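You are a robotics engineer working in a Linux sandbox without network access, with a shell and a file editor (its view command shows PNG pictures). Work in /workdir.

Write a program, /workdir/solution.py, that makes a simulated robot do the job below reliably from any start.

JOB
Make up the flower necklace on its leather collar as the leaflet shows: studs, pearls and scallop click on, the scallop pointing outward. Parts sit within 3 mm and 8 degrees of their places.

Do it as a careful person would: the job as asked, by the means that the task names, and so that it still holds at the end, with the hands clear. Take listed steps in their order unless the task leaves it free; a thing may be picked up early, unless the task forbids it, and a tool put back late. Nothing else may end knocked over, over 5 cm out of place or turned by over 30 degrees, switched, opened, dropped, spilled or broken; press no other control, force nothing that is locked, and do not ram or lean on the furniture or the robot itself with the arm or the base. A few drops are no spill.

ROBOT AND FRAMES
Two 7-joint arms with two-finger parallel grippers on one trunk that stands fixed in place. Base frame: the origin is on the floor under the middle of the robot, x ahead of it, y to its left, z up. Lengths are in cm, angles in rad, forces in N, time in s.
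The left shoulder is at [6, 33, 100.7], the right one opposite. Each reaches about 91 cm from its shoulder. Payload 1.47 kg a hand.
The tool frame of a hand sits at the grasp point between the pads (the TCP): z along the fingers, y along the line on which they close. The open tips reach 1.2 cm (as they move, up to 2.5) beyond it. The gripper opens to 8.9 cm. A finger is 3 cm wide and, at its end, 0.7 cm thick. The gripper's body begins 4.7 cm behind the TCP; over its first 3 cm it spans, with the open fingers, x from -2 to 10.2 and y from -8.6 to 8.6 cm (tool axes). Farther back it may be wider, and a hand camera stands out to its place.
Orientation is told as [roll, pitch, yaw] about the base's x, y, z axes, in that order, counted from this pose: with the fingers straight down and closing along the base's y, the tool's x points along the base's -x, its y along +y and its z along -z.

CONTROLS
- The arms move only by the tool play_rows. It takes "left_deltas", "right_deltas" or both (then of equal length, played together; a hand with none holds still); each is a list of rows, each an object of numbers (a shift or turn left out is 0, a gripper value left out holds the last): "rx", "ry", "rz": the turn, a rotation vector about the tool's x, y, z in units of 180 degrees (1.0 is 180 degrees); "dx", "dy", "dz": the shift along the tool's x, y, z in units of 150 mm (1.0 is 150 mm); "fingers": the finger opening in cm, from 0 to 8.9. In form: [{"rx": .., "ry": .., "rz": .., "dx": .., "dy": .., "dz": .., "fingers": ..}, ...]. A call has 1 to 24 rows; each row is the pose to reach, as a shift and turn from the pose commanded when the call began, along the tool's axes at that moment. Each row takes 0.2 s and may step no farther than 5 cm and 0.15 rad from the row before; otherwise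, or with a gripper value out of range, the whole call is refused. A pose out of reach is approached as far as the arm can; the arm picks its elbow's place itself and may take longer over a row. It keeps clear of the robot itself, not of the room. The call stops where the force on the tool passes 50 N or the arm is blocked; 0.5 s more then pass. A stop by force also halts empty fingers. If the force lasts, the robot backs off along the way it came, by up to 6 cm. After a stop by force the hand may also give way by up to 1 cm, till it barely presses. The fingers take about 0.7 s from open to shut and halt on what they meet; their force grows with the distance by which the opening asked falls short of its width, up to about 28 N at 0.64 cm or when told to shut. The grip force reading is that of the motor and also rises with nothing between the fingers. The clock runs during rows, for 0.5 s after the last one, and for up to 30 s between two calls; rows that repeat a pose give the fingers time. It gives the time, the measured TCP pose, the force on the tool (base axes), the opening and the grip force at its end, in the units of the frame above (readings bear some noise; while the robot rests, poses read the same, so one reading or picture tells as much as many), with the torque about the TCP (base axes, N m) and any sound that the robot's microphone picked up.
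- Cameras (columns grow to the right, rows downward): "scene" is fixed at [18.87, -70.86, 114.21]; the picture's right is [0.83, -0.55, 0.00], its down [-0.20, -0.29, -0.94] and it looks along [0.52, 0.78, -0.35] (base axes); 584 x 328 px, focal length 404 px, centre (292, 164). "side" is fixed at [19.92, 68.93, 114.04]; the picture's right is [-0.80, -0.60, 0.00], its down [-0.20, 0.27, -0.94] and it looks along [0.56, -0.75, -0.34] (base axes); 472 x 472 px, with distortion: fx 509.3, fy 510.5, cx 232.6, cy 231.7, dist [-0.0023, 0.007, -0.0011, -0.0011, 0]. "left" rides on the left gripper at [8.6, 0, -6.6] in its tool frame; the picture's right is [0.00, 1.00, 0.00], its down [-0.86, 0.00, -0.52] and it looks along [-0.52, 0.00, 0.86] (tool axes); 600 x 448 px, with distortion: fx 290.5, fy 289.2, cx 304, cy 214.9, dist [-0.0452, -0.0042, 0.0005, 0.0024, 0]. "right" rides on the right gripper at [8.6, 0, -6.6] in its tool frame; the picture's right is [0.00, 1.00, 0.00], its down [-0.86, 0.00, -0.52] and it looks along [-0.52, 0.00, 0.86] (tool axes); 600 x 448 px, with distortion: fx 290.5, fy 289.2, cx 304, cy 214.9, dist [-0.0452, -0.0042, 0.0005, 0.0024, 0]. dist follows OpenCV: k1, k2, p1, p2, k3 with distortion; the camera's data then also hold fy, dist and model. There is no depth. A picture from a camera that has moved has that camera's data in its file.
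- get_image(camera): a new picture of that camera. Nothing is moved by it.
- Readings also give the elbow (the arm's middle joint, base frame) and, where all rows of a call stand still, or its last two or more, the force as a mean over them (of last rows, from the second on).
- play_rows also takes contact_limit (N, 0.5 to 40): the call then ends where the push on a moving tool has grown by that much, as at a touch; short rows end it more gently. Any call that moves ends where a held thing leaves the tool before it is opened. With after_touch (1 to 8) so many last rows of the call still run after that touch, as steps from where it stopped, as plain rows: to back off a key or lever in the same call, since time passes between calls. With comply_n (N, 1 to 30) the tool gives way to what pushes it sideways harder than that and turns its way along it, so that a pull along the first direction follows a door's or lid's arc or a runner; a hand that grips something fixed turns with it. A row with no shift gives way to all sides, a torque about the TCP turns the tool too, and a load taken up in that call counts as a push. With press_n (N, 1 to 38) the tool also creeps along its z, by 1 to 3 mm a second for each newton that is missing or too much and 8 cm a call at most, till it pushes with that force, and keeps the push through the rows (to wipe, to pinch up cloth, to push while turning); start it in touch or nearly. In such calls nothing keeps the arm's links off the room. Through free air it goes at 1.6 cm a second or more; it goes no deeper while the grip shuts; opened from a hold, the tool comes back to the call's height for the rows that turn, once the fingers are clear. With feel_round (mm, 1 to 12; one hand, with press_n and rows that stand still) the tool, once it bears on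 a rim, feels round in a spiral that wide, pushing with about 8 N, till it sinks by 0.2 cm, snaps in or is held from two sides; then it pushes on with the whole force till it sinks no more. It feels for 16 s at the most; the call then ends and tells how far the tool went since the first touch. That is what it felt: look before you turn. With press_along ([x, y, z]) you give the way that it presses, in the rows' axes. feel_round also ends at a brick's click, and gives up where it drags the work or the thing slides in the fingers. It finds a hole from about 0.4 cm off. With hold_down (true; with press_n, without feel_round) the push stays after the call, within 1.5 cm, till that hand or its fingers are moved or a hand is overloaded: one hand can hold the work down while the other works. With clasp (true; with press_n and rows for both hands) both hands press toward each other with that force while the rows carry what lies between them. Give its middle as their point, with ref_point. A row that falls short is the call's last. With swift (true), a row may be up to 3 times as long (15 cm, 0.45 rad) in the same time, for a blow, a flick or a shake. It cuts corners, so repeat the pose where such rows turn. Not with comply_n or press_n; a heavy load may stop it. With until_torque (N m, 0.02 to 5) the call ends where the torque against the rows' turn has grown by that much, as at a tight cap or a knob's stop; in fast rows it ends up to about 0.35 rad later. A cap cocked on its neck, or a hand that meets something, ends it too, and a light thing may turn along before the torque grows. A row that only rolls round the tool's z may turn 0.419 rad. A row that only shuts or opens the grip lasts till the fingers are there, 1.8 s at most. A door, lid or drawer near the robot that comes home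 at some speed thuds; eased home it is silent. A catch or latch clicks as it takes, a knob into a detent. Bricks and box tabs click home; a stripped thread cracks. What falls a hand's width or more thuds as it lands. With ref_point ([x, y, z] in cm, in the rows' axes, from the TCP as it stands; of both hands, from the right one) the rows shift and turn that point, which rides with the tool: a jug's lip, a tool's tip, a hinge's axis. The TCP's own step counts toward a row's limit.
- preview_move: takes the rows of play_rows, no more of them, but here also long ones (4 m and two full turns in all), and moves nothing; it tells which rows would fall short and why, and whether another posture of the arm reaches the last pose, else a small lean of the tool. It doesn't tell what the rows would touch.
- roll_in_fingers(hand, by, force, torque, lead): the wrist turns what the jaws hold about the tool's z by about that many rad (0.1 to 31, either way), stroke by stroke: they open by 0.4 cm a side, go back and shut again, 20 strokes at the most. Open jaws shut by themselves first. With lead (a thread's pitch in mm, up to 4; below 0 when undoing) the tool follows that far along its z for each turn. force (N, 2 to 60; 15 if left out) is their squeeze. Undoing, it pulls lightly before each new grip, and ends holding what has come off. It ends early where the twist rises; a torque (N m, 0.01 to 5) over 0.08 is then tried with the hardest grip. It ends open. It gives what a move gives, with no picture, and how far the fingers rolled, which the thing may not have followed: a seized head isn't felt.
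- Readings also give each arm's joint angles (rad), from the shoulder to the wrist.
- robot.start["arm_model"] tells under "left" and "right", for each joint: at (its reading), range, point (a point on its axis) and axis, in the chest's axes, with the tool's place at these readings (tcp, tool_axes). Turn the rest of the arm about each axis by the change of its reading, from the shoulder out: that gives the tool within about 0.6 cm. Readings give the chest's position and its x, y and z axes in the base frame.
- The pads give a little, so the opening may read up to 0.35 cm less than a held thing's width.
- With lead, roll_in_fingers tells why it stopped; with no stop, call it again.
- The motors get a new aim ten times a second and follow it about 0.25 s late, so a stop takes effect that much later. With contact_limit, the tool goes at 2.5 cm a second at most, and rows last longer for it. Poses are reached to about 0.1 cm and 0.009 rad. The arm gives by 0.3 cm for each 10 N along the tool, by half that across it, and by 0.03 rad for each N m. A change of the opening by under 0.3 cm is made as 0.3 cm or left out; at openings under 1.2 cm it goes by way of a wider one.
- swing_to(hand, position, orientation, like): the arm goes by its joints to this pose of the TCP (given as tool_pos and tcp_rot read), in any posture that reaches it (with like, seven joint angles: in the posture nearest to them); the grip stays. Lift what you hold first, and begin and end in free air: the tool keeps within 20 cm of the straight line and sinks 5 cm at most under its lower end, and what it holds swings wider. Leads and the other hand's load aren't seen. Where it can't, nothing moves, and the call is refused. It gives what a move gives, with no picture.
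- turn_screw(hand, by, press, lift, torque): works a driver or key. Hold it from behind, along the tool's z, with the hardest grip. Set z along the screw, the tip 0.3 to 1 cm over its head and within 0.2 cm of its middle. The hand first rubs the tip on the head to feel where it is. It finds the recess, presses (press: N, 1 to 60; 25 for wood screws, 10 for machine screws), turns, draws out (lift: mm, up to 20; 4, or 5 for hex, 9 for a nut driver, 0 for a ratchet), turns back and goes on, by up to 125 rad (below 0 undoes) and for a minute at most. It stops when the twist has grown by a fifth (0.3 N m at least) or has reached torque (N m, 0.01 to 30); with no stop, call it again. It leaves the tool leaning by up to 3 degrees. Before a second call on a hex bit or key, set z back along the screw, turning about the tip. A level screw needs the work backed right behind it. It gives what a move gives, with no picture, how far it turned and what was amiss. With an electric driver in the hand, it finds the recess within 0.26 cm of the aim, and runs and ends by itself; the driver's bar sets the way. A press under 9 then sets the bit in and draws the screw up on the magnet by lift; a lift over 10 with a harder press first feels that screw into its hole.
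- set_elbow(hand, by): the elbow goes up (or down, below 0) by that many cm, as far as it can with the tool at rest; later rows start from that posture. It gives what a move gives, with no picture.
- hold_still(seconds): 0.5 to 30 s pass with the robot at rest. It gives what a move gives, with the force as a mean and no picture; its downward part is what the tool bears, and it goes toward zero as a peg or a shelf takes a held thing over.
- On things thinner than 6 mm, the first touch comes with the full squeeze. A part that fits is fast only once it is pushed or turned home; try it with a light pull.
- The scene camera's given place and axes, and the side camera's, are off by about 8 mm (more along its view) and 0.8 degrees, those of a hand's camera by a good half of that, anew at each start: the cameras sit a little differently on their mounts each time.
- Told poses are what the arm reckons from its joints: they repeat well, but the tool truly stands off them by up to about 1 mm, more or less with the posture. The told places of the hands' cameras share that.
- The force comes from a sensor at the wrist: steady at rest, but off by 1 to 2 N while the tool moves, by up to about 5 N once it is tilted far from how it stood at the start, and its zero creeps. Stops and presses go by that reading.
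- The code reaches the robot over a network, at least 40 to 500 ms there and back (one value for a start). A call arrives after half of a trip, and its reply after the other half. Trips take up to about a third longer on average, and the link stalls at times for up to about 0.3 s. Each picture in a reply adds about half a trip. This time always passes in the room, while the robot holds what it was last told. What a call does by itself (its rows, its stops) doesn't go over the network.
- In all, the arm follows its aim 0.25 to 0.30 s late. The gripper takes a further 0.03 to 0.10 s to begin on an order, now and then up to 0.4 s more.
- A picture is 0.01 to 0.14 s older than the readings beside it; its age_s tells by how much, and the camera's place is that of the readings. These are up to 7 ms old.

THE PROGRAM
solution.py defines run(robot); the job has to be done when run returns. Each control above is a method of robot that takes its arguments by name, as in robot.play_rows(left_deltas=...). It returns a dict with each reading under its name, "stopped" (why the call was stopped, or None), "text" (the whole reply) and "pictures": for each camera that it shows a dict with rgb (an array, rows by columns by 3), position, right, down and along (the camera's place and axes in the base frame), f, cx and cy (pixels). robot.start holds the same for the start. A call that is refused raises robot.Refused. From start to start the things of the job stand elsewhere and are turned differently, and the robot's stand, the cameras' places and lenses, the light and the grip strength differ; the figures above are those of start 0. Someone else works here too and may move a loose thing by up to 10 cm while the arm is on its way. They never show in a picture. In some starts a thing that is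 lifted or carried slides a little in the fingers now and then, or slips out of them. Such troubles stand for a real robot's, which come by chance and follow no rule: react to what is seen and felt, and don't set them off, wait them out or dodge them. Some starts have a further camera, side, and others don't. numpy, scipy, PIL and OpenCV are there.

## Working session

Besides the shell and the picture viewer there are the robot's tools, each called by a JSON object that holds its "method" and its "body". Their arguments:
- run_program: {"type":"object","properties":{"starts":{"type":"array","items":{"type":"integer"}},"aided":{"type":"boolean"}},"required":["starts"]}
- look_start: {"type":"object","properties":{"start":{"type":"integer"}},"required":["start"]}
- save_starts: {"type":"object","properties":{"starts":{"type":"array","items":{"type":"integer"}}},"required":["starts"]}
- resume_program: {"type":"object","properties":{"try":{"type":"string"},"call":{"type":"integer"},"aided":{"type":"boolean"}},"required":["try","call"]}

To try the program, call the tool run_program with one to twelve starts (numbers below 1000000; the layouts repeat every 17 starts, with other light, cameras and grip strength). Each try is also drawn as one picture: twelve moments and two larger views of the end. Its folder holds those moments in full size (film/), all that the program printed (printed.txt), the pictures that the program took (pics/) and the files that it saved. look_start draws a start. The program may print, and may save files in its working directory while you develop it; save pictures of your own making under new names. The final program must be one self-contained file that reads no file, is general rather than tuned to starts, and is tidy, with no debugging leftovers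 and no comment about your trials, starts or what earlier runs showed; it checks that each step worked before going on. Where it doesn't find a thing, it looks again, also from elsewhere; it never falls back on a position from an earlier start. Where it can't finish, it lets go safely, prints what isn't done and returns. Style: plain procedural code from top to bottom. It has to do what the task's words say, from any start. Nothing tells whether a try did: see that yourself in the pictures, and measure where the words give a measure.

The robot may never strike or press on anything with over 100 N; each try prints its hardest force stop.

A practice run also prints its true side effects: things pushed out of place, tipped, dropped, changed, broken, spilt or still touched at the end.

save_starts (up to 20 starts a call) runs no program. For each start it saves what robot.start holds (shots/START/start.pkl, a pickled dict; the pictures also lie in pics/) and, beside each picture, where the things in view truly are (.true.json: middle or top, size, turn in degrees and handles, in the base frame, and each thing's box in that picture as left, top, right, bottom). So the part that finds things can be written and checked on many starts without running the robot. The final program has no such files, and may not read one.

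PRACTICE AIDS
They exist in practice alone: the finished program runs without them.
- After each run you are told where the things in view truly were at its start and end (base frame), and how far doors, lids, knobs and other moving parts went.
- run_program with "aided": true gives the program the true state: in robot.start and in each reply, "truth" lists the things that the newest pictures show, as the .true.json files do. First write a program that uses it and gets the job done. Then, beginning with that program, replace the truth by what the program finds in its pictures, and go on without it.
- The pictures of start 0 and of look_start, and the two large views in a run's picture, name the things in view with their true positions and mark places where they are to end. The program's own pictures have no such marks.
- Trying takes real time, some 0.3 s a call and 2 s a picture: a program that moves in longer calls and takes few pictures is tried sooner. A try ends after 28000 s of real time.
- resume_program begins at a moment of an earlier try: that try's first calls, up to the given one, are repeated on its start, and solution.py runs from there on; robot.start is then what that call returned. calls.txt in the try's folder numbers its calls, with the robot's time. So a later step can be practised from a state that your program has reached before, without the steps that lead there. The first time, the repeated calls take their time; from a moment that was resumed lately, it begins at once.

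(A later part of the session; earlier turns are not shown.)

```bash
cd /workdir; cat src/20_collar.py; cat src/dev.py; cat src/t_data.py
```

```text
# ------------------------------------------------------------------ pictures

def as_shot(picture):
    """A picture with its lens, and its camera's place and axes (rows) as they are told."""
    RAW[0] = picture["rgb"]  #dbg
    place = np.array(picture["position"], float)
    axes = np.array([picture["right"], picture["down"], picture["along"]], float)
    axes = Rotation.from_matrix(axes).as_matrix()
    lens = np.array([[picture["f"], 0, picture["cx"]], [0, picture.get("fy", picture["f"]), picture["cy"]], [0, 0, 1.0]])
    return {"rgb": np.asarray(picture["rgb"], np.float32), "lens": lens, "place": place, "axes": axes,
            "dist": np.array(picture.get("dist", np.zeros(5)), float), "told": (place, axes)}


def remounted(shot, error):
    """The shot with its camera shifted and turned, in the camera's own axes."""
    return dict(shot, place=shot["place"] + error[:3] @ shot["axes"],
                axes=Rotation.from_rotvec(error[3:]).as_matrix().T @ shot["axes"])


def photo(job, hand):
    """A new picture from a hand, with the mount's error taken out and with the tool's pose."""
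    shot = as_shot(job["robot"].get_image(camera=hand)["pictures"][hand])
    job["n"] = shot["n"] = job.get("n", 0) + 1  #dbg
    place, axes = shot["told"]
    position, tool = measured(job, hand)
    job["mount"][hand].append(np.r_[axes @ (position - place), (axes @ tool).ravel()])
    mount = np.median(job["mount"][hand], axis=0)
    shot["tool"] = (place + mount[:3] @ axes, axes.T @ Rotation.from_matrix(mount[3:].reshape(3, 3)).as_matrix())
    shot["opening"] = job["now"][hand + "_grip_width"]
    shot["rgb"] = shot["rgb"] * job["gain"][hand]
    keep(shot, hand)  #dbg
    return remounted(shot, job["eye"][hand])


def project(shot, points):
    """Pixels of base-frame points; those that the lens cannot see land far outside the picture."""
    seen = (points - shot["place"]) @ shot["axes"].T
    depth = np.maximum(seen[..., 2], 1e-3)
    x, y = seen[..., 0] / depth, seen[..., 1] / depth
    r2 = np.minimum(x * x + y * y, 2.5)
    k1, k2, p1, p2, k3 = shot["dist"]
    radial = 1 + r2 * (k1 + r2 * (k2 + r2 * k3))
    x, y = np.clip(x, -3, 3), np.clip(y, -3, 3)
    lens = shot["lens"]
    return np.stack([(x * radial + 2 * p1 * x * y + p2 * (r2 + 2 * x * x)) * lens[0, 0] + lens[0, 2],
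                     (y * radial + 2 * p2 * x * y + p1 * (r2 + 2 * y * y)) * lens[1, 1] + lens[1, 2]], axis=-1)


def on_level(shot, pixels, z):
    """Where the rays through the pixels meet the level z."""
    flat = cv2.undistortPoints(np.array(pixels, float).reshape(-1, 1, 2), shot["lens"], shot["dist"]).reshape(-1, 2)
    rays = np.c_[flat, np.ones(len(flat))] @ shot["axes"]
    return shot["place"] + rays * ((z - shot["place"][2]) / np.minimum(rays[:, 2], -1e-3))[:, None]


def sample(image, pixels, outside=0):
    return cv2.remap(image, pixels.astype(np.float32), None, cv2.INTER_LINEAR, borderValue=(outside,) * 4)


def level_grid(middle, half, pitch):
    steps = np.arange(-half, half + pitch / 2, pitch)
    x, y = np.meshgrid(middle[0] + steps, middle[1] + steps, indexing="ij")
    return np.stack([x, y, np.full_like(x, middle[2])], axis=-1)


# ------------------------------------------------------------------ the collar

def match_crescent(shot, middle, half, levels, yaws):
    """Score and rough pose of the tan crescent on its dark board, around the middle."""
    rgb = cv2.GaussianBlur(shot["rgb"], (0, 0), 1.0)
    tan = (rgb[..., 0] - rgb[..., 2]) / (rgb.sum(axis=2) + 30)
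    outline = np.r_[OUTER_ROW * 1.03, (INNER_ROW[::-1] - [4.335, 0]) * 0.96 + [4.335, 0]]
    grids = [level_grid([middle[0], middle[1], z], half + 11, 0.25) for z in levels]
    plans = [sample(tan, project(shot, grid)) for grid in grids]
    best = (-1.0, None)
    for yaw in yaws:
        pattern = np.zeros((89, 89), np.float32)
        corners = (outline @ turn_z(yaw)[:2, :2].T * 4 + 44)[:, ::-1]
        cv2.fillPoly(pattern, [np.int32(corners * 16)], 1, cv2.LINE_8, 4)
        for grid, plan in zip(grids, plans):
            _, score, _, (column, row) = cv2.minMaxLoc(cv2.matchTemplate(plan, pattern, cv2.TM_CCOEFF_NORMED))
            if score > best[0]:
                best = (score, np.r_[grid[row + 44, column + 44], yaw])
    return best


def bright_dots(shot):
    """Sub-pixel places of small pale dots on tan ground."""
    rgb = shot["rgb"]
    pale = cv2.GaussianBlur(np.log(0.6 * rgb[..., 2] + 0.4 * rgb[..., 1] + 15), (0, 0), 1.0)
    xx, yy, xy = (cv2.Sobel(pale, -1, dx, dy, scale=0.25) for dx, dy in ((2, 0), (0, 2), (1, 1)))
    peak = -(xx + yy) / 2
    roundness = peak - np.hypot((xx - yy) / 2, xy)
    ground = cv2.GaussianBlur(rgb, (0, 0), 2.0)
    found = (peak == cv2.dilate(peak, np.ones((3, 3)))) & (roundness > 0.006) & (peak > 0.015)
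    found &= ground[..., 0] > 1.25 * ground[..., 2]
    row, column = np.nonzero(found[3:-3, 3:-3])
    row, column = row + 3, column + 3
    middle = peak[row, column]
    dots = []
    for at, before, after in ((column, peak[row, column - 1], peak[row, column + 1]),
                              (row, peak[row - 1, column], peak[row + 1, column])):
        dots.append(at + (after - before) / (2 * (2 * middle - before - after) + 1e-9))
    return np.array(dots).T


def pair_stitches(shot, collar, dots, reach):
    """The stitches that have a dot within reach (pixels), and those dots."""
    gap, nearest = cKDTree(dots).query(project(shot, placed(STITCHES, collar)))
    return STITCHES[gap < reach], dots[nearest[gap < reach]]


def lock_stitches(shot, collar):
    """Pairs stitches with dots from a rough pose, first row to row and then one to one."""
    dots = bright_dots(shot)
    if len(dots) < 40:
        return STITCHES[:0], dots[:0]
    rows = np.r_[OUTER_ROW, INNER_ROW]
    normals = np.r_[np.gradient(OUTER_ROW, axis=0), np.gradient(INNER_ROW, axis=0)] @ [[0, -1], [1, 0]]
    normals /= np.linalg.norm(normals, axis=1)[:, None]
    tree, error = cKDTree(rows), np.zeros(6)
    stiffness = np.array([0.1, 0.1, 0.1, 3, 3, 1])

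    def on_collar(error, pixels):
        return ((on_level(remounted(shot, error), pixels, collar[2]) - collar[:3]) @ turn_z(collar[3]))[:, :2]

    for reach in (0.45, 0.3, 0.2, 0.12, 0.07):
        points = on_collar(error, dots)
        gap, j = tree.query(points)
        near = (gap < 0.25 + reach) & (abs(((points - rows[j]) * normals[j]).sum(axis=1)) < reach)
        j, pixels = j[near], dots[near]
        if len(j) < 30:
            return STITCHES[:0], dots[:0]
        error = least_squares(lambda e: np.r_[((on_collar(e, pixels) - rows[j]) * normals[j]).sum(axis=1), e * stiffness * reach],
                              error, loss="soft_l1", f_scale=reach / 4).x
    shot = remounted(shot, error)
    trials = []
    for yaw in np.arange(-0.06, 0.061, 0.004):
        for sideways in np.arange(-0.12, 0.121, 0.04):
            trial = np.r_[placed([0, sideways, 0], collar), collar[3] + yaw]
            trials.append((len(pair_stitches(shot, trial, dots, 1.0)[0]), tuple(trial)))
    collar, error = np.array(max(trials)[1]), np.zeros(6)
    for reach in (1.5, 1.0, 0.8):
        stitches, pixels = pair_stitches(remounted(shot, error), collar, dots, reach)
        if len(stitches) < 20:
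            break
        error = least_squares(lambda e: (project(remounted(shot, e), placed(stitches, collar)) - pixels).ravel(), error).x
    return stitches, pixels


def solve_mount(views, collar):
    """The camera's mounting error and the collar's pose that explain all the views' stitches."""
    def misfit(x):
        slack = x[10:].reshape(-1, 6)
        pixels = [(project(remounted(remounted(shot, x[:6]), own), placed(stitches, x[6:10])) - dots).ravel()
                  for (shot, stitches, dots), own in zip(views, slack)]
        return np.concatenate(pixels + [(slack * [15, 15, 15, 500, 500, 500]).ravel(), x[:6] * [0.3, 0.3, 0.3, 20, 20, 20]])

    x = least_squares(misfit, np.r_[np.zeros(6), collar, np.zeros(6 * len(views))], x_scale="jac").x
    return x[:6], x[6:10], abs(x[10:].reshape(-1, 6)[:, :3]).max(axis=1)


def view_pose(target, heading, lean, distance):
    """The TCP's place from which the hand camera looks at the target from that distance."""
    return target - stance(heading, lean) @ (np.array([8.6, 0, -6.6]) + distance * np.array([-0.52, 0, 0.855]))


def look_at(job, hand, target, heading, lean, distance):
    position = view_pose(target, heading, lean, distance)
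    inward = -toward(bearing(hand, position))
    while stretch(hand, position, stance(heading, lean)) > 63.5:
        position = position + 0.5 * inward
    travel(job, hand, position, heading, lean, job["collar"][hand][2] + 7, fingers=8.9, settle=2)
    return photo(job, hand)


def find_collar(job):
    """A rough pose of the collar from the fixed cameras, or else from a hand camera."""
    middle, yaws = np.array([68.0, 0.0]), np.arange(-np.pi, np.pi, 0.1)
    for camera in [name for name in ("side", "scene", "left", "right") if name in job["robot"].start["pictures"]]:
        shot = as_shot(job["robot"].get_image(camera=camera)["pictures"][camera])
        score, collar = match_crescent(shot, middle, 22, np.arange(72.0, 80.1, 2.0), yaws)
        note("rough", camera, score, collar)  #dbg
        if score > 0.8:
            return collar
    return None


def calibrate(job, hand):
    """Looks at the collar from several sides to learn the camera's true mount and its colour cast."""
    collar, views, leather = job["collar"][hand], [], []
    ahead = bearing(hand, collar)
    for twist, lean, distance in ((0, 0.3, 21), (0, 0.6, 16.5), (1.3, 0.4, 16), (1.3, 0.1, 16), (0, 0.05, 16),
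                                  (-1.3, 0.1, 16), (-1.3, 0.4, 16), (-0.6, 0.3, 15), (0.6, 0.3, 15), (0, 0.2, 15)):
        shot = look_at(job, hand, placed([-3.0, 0, 0], collar), ahead + twist, lean, distance)
        spread = 0.2 if leather else np.pi
        score, rough = match_crescent(shot, collar, 3 if leather else 8, collar[2] + np.arange(-5, 5.1, 0.5),
                                      collar[3] + np.arange(-spread, spread, 0.05))
        if score < 0.6:
            continue
        if not leather:
            collar = job["collar"][hand] = rough
        leather.append(np.median(sample(shot["rgb"], project(shot, level_grid(placed([-5.8, 0, 0], rough), 2.0, 0.2))), axis=(0, 1)))
        stitches, dots = lock_stitches(shot, rough)
        note("view", hand, shot["n"], score, rough, len(stitches))  #dbg
        if len(stitches) >= 70:
            views.append((shot, stitches, dots))
        if len(views) >= 7:
            break
    while len(views) >= 4:
        error, collar, slack = solve_mount(views, collar)
        note("mount", hand, error, collar, slack, np.median(leather, axis=0))  #dbg
        if slack.max() < 0.08:
            job["eye"][hand], job["collar"][hand] = error, collar
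            job["gain"][hand] = np.float32(LEATHER / np.median(leather, axis=0))
            return True
        del views[slack.argmax()]
    return False

import pickle, time  #dbg
np.set_printoptions(precision=3, suppress=True, linewidth=200)  #dbg
def note(*a): print(*[round(float(x), 3) if isinstance(x, (float, np.floating)) else x for x in a])  #dbg
def keep(shot, hand): pickle.dump(dict(shot, rgb=None, hand=hand, raw=RAW[0]), open("s%03d.pkl" % shot["n"], "wb"))  #dbg
RAW = [None]  #dbg
WRIST_SENSE = {"left": -1.0, "right": 1.0}
LEATHER = np.array([130.0, 82.0, 48.0])
def run(robot):
    job = {"robot": robot, "now": robot.start, "eye": {h: np.zeros(6) for h in SIDE}, "gain": {h: 1.0 for h in SIDE}, "mount": {h: [] for h in SIDE}}
    job["aim"] = {h: measured(job, h) for h in SIDE}
    c = find_collar(job); job["collar"] = {h: c for h in SIDE}
    def park(h):
        note("twist", h, wrist_twist(job, h), job["now"][h + "_joint angles"])
        travel(job, h, np.array([55, 38 * SIDE[h], 96.]), 0, 0.2, 96)
        note("parked", h, wrist_twist(job, h), job["now"][h + "_joint angles"], job["now"][h + "_tool_pos"])
    for h in SIDE: park(h)
    for h in SIDE:
        t = time.process_time()
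        note(calibrate(job, h), time.process_time() - t)
        job["gain"][h] = 1.0
        c = job["collar"][h]
        for x, y in ((-1, 22), (-1, 38)):
            tg = np.array([c[0] + x, c[1] + y * SIDE[h], c[2]])
            look_at(job, h, tg, 0, 0.45, 24)
        park(h)
    pickle.dump({k: job[k] for k in ("eye", "collar", "mount")}, open("job.pkl", "wb"))
```

```bash
cd /workdir; cat w/parts1.py; cat w/mont.py; cat w/geo.py
```

```text
from parts0 import *
from scipy.ndimage import map_coordinates
def lathe(prof,cx=0,cy=0,n=24):
    a=np.arange(n)*2*np.pi/n
    return np.vstack([np.c_[cx+r*np.cos(a),cy+r*np.sin(a),np.full(n,z)] for r,z in prof])
def dome(r,z0,z1,p=2,n=7):
    b=np.linspace(0,1.5,n); return list(zip(r*np.cos(b)**(2/p),z0+(z1-z0)*np.sin(b)**(2/p)))
def shape(kind,s):
    if kind=='p': return [lathe([(s[4],0),((s[4]+2*s[0])/3+0.01,s[1]/2)]+dome(s[0],s[1],s[2],s[3]))]
    if kind=='s': return [lathe([(s[0],0.2)]+dome(s[0],s[1],s[2],s[3])),lathe([(s[4],0),(s[4],s[5])])]
    if kind=='f':
        pet=dome(s[1],s[2],s[2]+s[3])+dome(s[1],s[2],s[2]-s[3])[1:]
        return [lathe(pet,s[0]*np.cos(k*np.pi/3),s[0]*np.sin(k*np.pi/3),16) for k in range(6)]+[lathe([(s[4],0),(s[4],0.9)])]
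    if kind=='c':
        a=np.linspace(-s[5],s[5],9); o=np.r_[np.c_[s[3]+s[4]*np.cos(a),s[4]*np.sin(a)],[[s[6],s[7]],[s[6],-s[7]]]]
        return [lathe([(s[0],0)]+dome(s[0],s[1],s[2])),np.vstack([np.c_[o,np.full(len(o),z)] for z in(0,s[8])])]
def outline(c,pieces):
    pp=[proj(c,p) for p in pieces]; hs=[cv2.convexHull(p.astype(np.float32),returnPoints=False).ravel() for p in pp]
    out=[];off=0
    for k,(p,h) in enumerate(zip(pp,hs)):
        a,b=h,np.roll(h,-1); ln=np.linalg.norm(p[b]-p[a],axis=1); cum=np.r_[0,np.cumsum(ln)]
        t=np.arange(0,cum[-1],1.2); j=np.searchsorted(cum,t,'right')-1; w=(t-cum[j])/ln[j]
        q=p[a[j]]*(1-w[:,None])+p[b[j]]*w[:,None]; d=(p[b[j]]-p[a[j]])/ln[j,None]; n=np.c_[d[:,1],-d[:,0]]
        for i in range(len(q)):
            if all(cv2.pointPolygonTest(pp[m][hs[m]].astype(np.float32),tuple(q[i]+n[i]*0.),True)<-1.0 for m in range(len(pp)) if m!=k):
                out.append((off+a[j[i]],off+b[j[i]],w[i],*q[i],*n[i]))
        off+=len(p)
    return np.array(out)
def edges(c,o,reach):
    t=np.arange(-reach-1,reach+1.01,0.25); xy=o[:,None,3:5]+o[:,None,5:7]*t[None,:,None]
    f=cv2.remap(np.sqrt(c['rgb'].astype(np.float32)+10),xy.astype(np.float32),None,cv2.INTER_CUBIC)
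    g=np.linalg.norm(f[:,8:]-f[:,:-8],axis=2); g=ni.gaussian_filter1d(g,1.5,axis=1); k=g.argmax(1)
    ok=(k>0)&(k<g.shape[1]-1)&(g.max(1)>1.0)
    return ok,o[:,3:5]+o[:,5:7]*t[4+k][:,None]
def place(pcs,p):
    R=Rot.from_euler('z',p[3]).as_matrix(); return [q@R.T+p[:3] for q in pcs]
def vis(c,P):
    q=proj(c,P); return (q>4).all() and q[:,0].max()<595 and q[:,1].max()<440 and not ((q[:,1]>268)&(abs(q[:,0]-290)>95)).any()
def fit(kind,s,ps,free,views):
    s=np.array(s,float); ps=np.array(ps,float)
    for reach in(3,2,2,1.5,1.5):
        ob=[]
        for j,p in enumerate(ps):
            for c in views:
                pcs=place(shape(kind,s),p)
                if not vis(c,np.vstack(pcs)): continue
                o=outline(c,pcs); ok,e=edges(c,o,reach); ob.append((j,c,o[ok],e[ok]))
        def f(v):
            s2=s.copy(); s2[free]=v[:len(free)]; q=v[len(free):].reshape(-1,4); r=[]
            sh=shape(kind,s2)
            for j,c,o,e in ob:
                P=np.vstack(place(sh,q[j])); P=P[o[:,0].astype(int)]*(1-o[:,2:3])+P[o[:,1].astype(int)]*o[:,2:3]
                r.append(((proj(c,P)-e)*o[:,5:7]).sum(1))
            return np.concatenate(r+[(q[:,2]-74.82)*300,(q[:,3]-ps[:,3])*1,(s2-s)*3])
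        z=least_squares(f,np.r_[s[free],ps.ravel()],loss='soft_l1',f_scale=0.4); s[free]=z.x[:len(free)]; ps=z.x[len(free):].reshape(-1,4)
    print(kind,s,ps,len(ob),z.fun.std()); return s,ps
if __name__=='__main__':
  ims=[]
  for kind,s,ps,free,w in(('p',[0.7,0.65,1.3,2.3,0.55],[(59,-31.3,74.8,0),(65.4,-24.3,74.8,0),(73.5,-36.5,74.8,0)],[0,1,2,3,4],2.2),
     ('s',[0.7,0.8,1.33,2.2,0.76,0.33],[(58.4,-25,74.8,0),(65.9,-30.7,74.8,0),(72.9,-30.1,74.8,0)],[0,1,2,3,4],2.2),
     ('f',[0.98,0.52,0.4,0.4,0.65],[(59.5,-37.7,74.8,np.radians(-17))],[0,1,2,3],4),
     ('f',[1.11,0.59,0.4,0.4,0.65],[(72.3,-23.7,74.8,np.radians(-68))],[0,1,2,3],4.4),
     ('c',[0.65,0.9,1.1,0.2,2.9,0.6,0.55,0.4,0.7],[(67.6,-37.0,74.8,np.radians(185))],list(range(9)),5.5)):
    s,ps=fit(kind,s,ps,free,ts)
    for i in (0,1,3,4,6,7,8,9):
        pcs=place(shape(kind,s),ps[0]); P=np.vstack(pcs)
        t,to=persp(ts[i],(P.max(0)+P.min(0))/2,w,210)
        for q in pcs: draw(t,to(q),hull=True)
        ims.append(t)
  mont(ims,8)
import sys,pickle,cv2,numpy as np
def mont(ims,cols,out='/workdir/w/a.png'):
    h=max(i.shape[0] for i in ims); w=max(i.shape[1] for i in ims)
    ims=[cv2.copyMakeBorder(np.ascontiguousarray(i),0,h-i.shape[0],0,w-i.shape[1],0) for i in ims]
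    while len(ims)%cols: ims.append(ims[0]*0)
    cv2.imwrite(out,np.vstack([np.hstack(ims[i:i+cols]) for i in range(0,len(ims),cols)])[...,::-1])
def pic(f):
    r=pickle.load(open(f,'rb'))
    return list(r['pictures'].values())[0]
if __name__=='__main__':
    mont([pic(f)['rgb'] for f in sys.argv[2:]],int(sys.argv[1]))
import numpy as np, cv2, json, pickle
def load(path):
    c=json.load(open(path.replace('.png','.json')))
    c={k:(np.array(v,float) if isinstance(v,list) else v) for k,v in c.items()}
    c['rgb']=cv2.imread(path)[...,::-1].copy()
    return c
def KD(c):
    return np.array([[c['f'],0,c['cx']],[0,c.get('fy',c['f']),c['cy']],[0,0,1.]]), np.array(c.get('dist',np.zeros(5)),float)
def RC(c): return np.array([c['right'],c['down'],c['along']],float)
def rays(c,px):
    K,D=KD(c); n=cv2.undistortPoints(np.array(px,float).reshape(-1,1,2),K,D).reshape(-1,2)
    return np.c_[n,np.ones(len(n))]@RC(c)
def onz(c,px,z):
    d=rays(c,px); p=np.array(c['position']); return p+d*((z-p[2])/d[:,2])[:,None]
def proj(c,P):
    K,D=KD(c); q=(np.array(P,float).reshape(-1,3)-c['position'])@RC(c).T
    return cv2.projectPoints(q,np.zeros(3),np.zeros(3),K,D)[0].reshape(-1,2)
```

```bash
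cd /workdir/src; sed -i 's/WRIST_SENSE = {"left": -1.0, "right": 1.0}/WRIST_SENSE = {"left": 1.0, "right": -1.0}/' t_data.py; cat 10_base.py dev.py 20_collar.py t_data.py > ../solution.py
```

```text
(no output)
```

{"method": "run_program", "body": {"starts": [1,2]}}

```text
start 1: the program ran to its end; ended at 83 s after 43 calls; force stops 0; side effects: none; picture: runs/009_start1/film.png
truly, at the start (base frame, cm): resin flower middle [68.7, 25.4, 75.2], turned -101.0 degrees; resin flower middle [76.0, -26.5, 75.2], turned -51.0 degrees; resin flower middle [60.6, 20.5, 75.2], turned -67.0 degrees; resin flower middle [76.8, 30.3, 75.2], turned -50.0 degrees; resin flower middle [67.9, -43.6, 75.2], turned 0.0 degrees; turquoise stud middle [63.1, 33.1, 75.5], turned -101.0 degrees; turquoise stud middle [67.5, 19.2, 75.5], turned -101.0 degrees; turquoise stud middle [63.0, -31.8, 75.5], turned -68.0 degrees; turquoise stud middle [71.9, -35.0, 75.5], turned -68.0 degrees; turquoise stud middle [78.4, -32.4, 75.5], turned -68.0 degrees; pearl middle [61.9, 26.8, 75.4], turned -101.0 degrees; pearl middle [70.0, 31.7, 75.4], turned -101.0 degrees; pearl middle [74.3, 17.8, 75.4], turned -101.0 degrees; pearl middle [65.5, -37.7, 75.4], turned -68.0 degrees; pearl middle [69.5, -29.1, 75.4], turned -68.0 degrees; pearl middle [80.8, -38.3, 75.4], turned -68.0 degrees
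truly, at the end (base frame, cm): resin flower middle [68.7, 25.4, 75.2], turned -101.0 degrees; resin flower middle [76.0, -26.5, 75.2], turned -51.0 degrees; resin flower middle [60.6, 20.5, 75.2], turned -67.0 degrees; resin flower middle [76.8, 30.3, 75.2], turned -50.0 degrees; resin flower middle [67.9, -43.6, 75.2], turned 0.0 degrees; turquoise stud middle [63.1, 33.1, 75.5], turned -101.0 degrees; turquoise stud middle [67.5, 19.2, 75.5], turned -101.0 degrees; turquoise stud middle [63.0, -31.8, 75.5], turned -68.0 degrees; turquoise stud middle [71.9, -35.0, 75.5], turned -68.0 degrees; turquoise stud middle [78.4, -32.4, 75.5], turned -68.0 degrees; pearl middle [61.9, 26.8, 75.4], turned -101.0 degrees; pearl middle [70.0, 31.7, 75.4], turned -101.0 degrees; pearl middle [74.3, 17.8, 75.4], turned -101.0 degrees; pearl middle [65.5, -37.7, 75.4], turned -68.0 degrees; pearl middle [69.5, -29.1, 75.4], turned -68.0 degrees; pearl middle [80.8, -38.3, 75.4], turned -68.0 degrees
rough side 0.945 [71.75  -3.    74.    -0.042]
twist left 2.354 [-0.946, -0.264, 0.134, 1.948, 0.035, 1.456, 2.321]
parked left -0.102 [-0.346, -0.052, 0.232, 2.18, 0.045, 0.813, -0.138] [55.03, 38.05, 96.0]
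twist right 2.977 [-1.031, 0.654, 1.539, 1.761, -0.667, 1.401, -2.51]
parked right 0.101 [-1.541, -0.272, 1.363, 2.162, 0.391, 0.869, -0.389] [55.05, -37.97, 96.0]
view left 1 0.913 [71.5   -3.25  75.     0.017] 175
view left 2 0.907 [71.75  -3.25  75.5    0.017] 173
view left 3 0.918 [71.75  -3.25  75.     0.017] 163
view left 4 0.899 [71.5   -3.5   75.     0.017] 151
view left 5 0.902 [71.5   -3.    75.5   -0.033] 164
view left 6 0.895 [71.5   -2.75  75.     0.017] 172
view left 7 0.889 [71.5   -3.    75.     0.017] 179
mount left [-0.21   0.086 -0.152  0.006  0.001  0.   ] [71.741 -3.053 75.681 -0.003] [0.017 0.013 0.028 0.029 0.033 0.019 0.044] [177.719 130.367  85.812]
True 4.121
twist left -0.031 [-0.061, 0.33, 0.03, 2.0, 0.023, 0.361, -0.054]
parked left -0.102 [-0.108, -0.051, -0.005, 2.178, 0.037, 0.815, -0.136] [55.0, 38.09, 96.01]
view right 10 0.909 [71.25  -3.    75.5    0.017] 172
view right 11 0.911 [71.25  -2.75  75.5   -0.033] 168
view right 12 0.896 [71.5   -3.25  75.5    0.017] 170
view right 13 0.896 [71.5   -3.25  75.5    0.017] 173
view right 14 0.89 [71.25  -3.    75.5    0.067] 170
view right 15 0.899 [71.5   -2.5   75.5   -0.033] 154
view right 16 0.896 [71.75  -2.5   75.5    0.017] 164
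mount right [ 0.265 -0.303  0.34  -0.003 -0.     0.   ] [71.705 -2.98  75.61   0.001] [0.014 0.032 0.014 0.026 0.022 0.018 0.016] [160.891 116.616  77.259]
True 4.063
twist right 0.129 [-2.361, -0.616, 2.103, 1.899, 1.016, 0.644, -0.813]
parked right 0.099 [-1.644, -0.438, 1.408, 2.145, 0.593, 0.944, -0.529] [55.05, -37.96, 96.03]

start 2: the program ran to its end; ended at 88 s after 43 calls; force stops 0; side effects: none; picture: runs/009_start2/film.png
truly, at the start (base frame, cm): resin flower middle [68.5, 27.7, 75.2], turned -90.0 degrees; resin flower middle [76.9, -26.0, 75.2], turned -67.0 degrees; resin flower middle [61.6, 21.3, 75.2], turned -56.0 degrees; resin flower middle [75.5, 34.1, 75.2], turned -39.0 degrees; resin flower middle [64.4, -40.3, 75.2], turned -16.0 degrees; turquoise stud middle [61.5, 34.1, 75.5], turned -90.0 degrees; turquoise stud middle [68.6, 21.3, 75.5], turned -90.0 degrees; turquoise stud middle [63.0, -27.6, 75.5], turned -84.0 degrees; turquoise stud middle [70.7, -33.2, 75.5], turned -84.0 degrees; turquoise stud middle [77.6, -32.4, 75.5], turned -84.0 degrees; pearl middle [61.6, 27.7, 75.4], turned -90.0 degrees; pearl middle [68.5, 34.1, 75.4], turned -90.0 degrees; pearl middle [75.6, 21.3, 75.4], turned -90.0 degrees; pearl middle [63.7, -33.9, 75.4], turned -84.0 degrees; pearl middle [70.0, -26.8, 75.4], turned -84.0 degrees; pearl middle [78.3, -38.8, 75.4], turned -84.0 degrees
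truly, at the end (base frame, cm): resin flower middle [68.5, 27.7, 75.2], turned -90.0 degrees; resin flower middle [76.9, -26.0, 75.2], turned -67.0 degrees; resin flower middle [61.6, 21.3, 75.2], turned -56.0 degrees; resin flower middle [75.5, 34.1, 75.2], turned -39.0 degrees; resin flower middle [64.4, -40.3, 75.2], turned -16.0 degrees; turquoise stud middle [61.5, 34.1, 75.5], turned -90.0 degrees; turquoise stud middle [68.6, 21.3, 75.5], turned -90.0 degrees; turquoise stud middle [63.0, -27.6, 75.5], turned -84.0 degrees; turquoise stud middle [70.7, -33.2, 75.5], turned -84.0 degrees; turquoise stud middle [77.6, -32.4, 75.5], turned -84.0 degrees; pearl middle [61.6, 27.7, 75.4], turned -90.0 degrees; pearl middle [68.5, 34.1, 75.4], turned -90.0 degrees; pearl middle [75.6, 21.3, 75.4], turned -90.0 degrees; pearl middle [63.7, -33.9, 75.4], turned -84.0 degrees; pearl middle [70.0, -26.8, 75.4], turned -84.0 degrees; pearl middle [78.3, -38.8, 75.4], turned -84.0 degrees
rough side 0.934 [70.75  -0.25  76.    -0.142]
twist left -2.773 [1.1, -0.382, -0.592, 2.012, -0.211, 1.454, -2.574]
parked left -0.104 [0.503, -0.065, -0.606, 2.182, -0.016, 0.813, -0.099] [54.94, 38.01, 96.03]
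twist right 2.675 [0.965, -0.195, -0.452, 2.004, -0.087, 1.312, -2.601]
parked right 0.104 [0.429, -0.058, -0.532, 2.176, -0.005, 0.815, -0.106] [55.04, -37.97, 96.01]
view left 1 0.927 [72.5   -3.    75.     0.017] 176
view left 2 0.906 [72.5   -3.    75.     0.017] 170
view left 3 0.905 [72.    -2.5   75.     0.017] 162
view left 4 0.904 [71.5   -3.    74.5    0.067] 151
view left 5 0.903 [72.    -2.75  75.    -0.033] 166
view left 6 0.89 [72.    -3.5   75.     0.017] 175
view left 7 0.884 [72.    -3.5   75.    -0.033] 180
mount left [ 0.183  0.628 -0.386  0.001  0.007  0.001] [71.761 -3.029 75.743 -0.004] [0.035 0.015 0.034 0.003 0.025 0.015 0.037] [178.026 123.775  80.145]
True 4.106
twist left -0.033 [0.639, 0.428, -0.707, 1.969, 0.625, 0.449, -0.473]
parked left -0.099 [0.846, -0.091, -0.937, 2.182, -0.073, 0.813, -0.049] [54.94, 37.94, 95.94]
view right 10 0.918 [71.75  -3.25  74.5    0.017] 171
view right 11 0.915 [72.    -3.    74.5    0.017] 173
view right 12 0.888 [72.    -3.    74.5    0.017] 175
view right 13 0.89 [72.    -3.5   74.5    0.017] 177
view right 14 0.907 [71.25  -3.5   74.5    0.067] 164
view right 15 0.901 [71.25  -2.5   74.5   -0.033] 158
view right 16 0.895 [71.5   -3.    74.5    0.017] 171
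mount right [-0.142  0.125 -0.779  0.001  0.002 -0.001] [71.787 -2.974 75.735  0.   ] [0.018 0.028 0.015 0.015 0.013 0.016 0.037] [127.465  88.17   57.362]
True 4.065
twist right 0.126 [-0.065, 0.346, -0.072, 1.969, 0.195, 0.391, -0.29]
parked right 0.103 [-0.01, -0.052, -0.098, 2.183, 0.024, 0.81, -0.127] [54.98, -37.99, 95.96]
```

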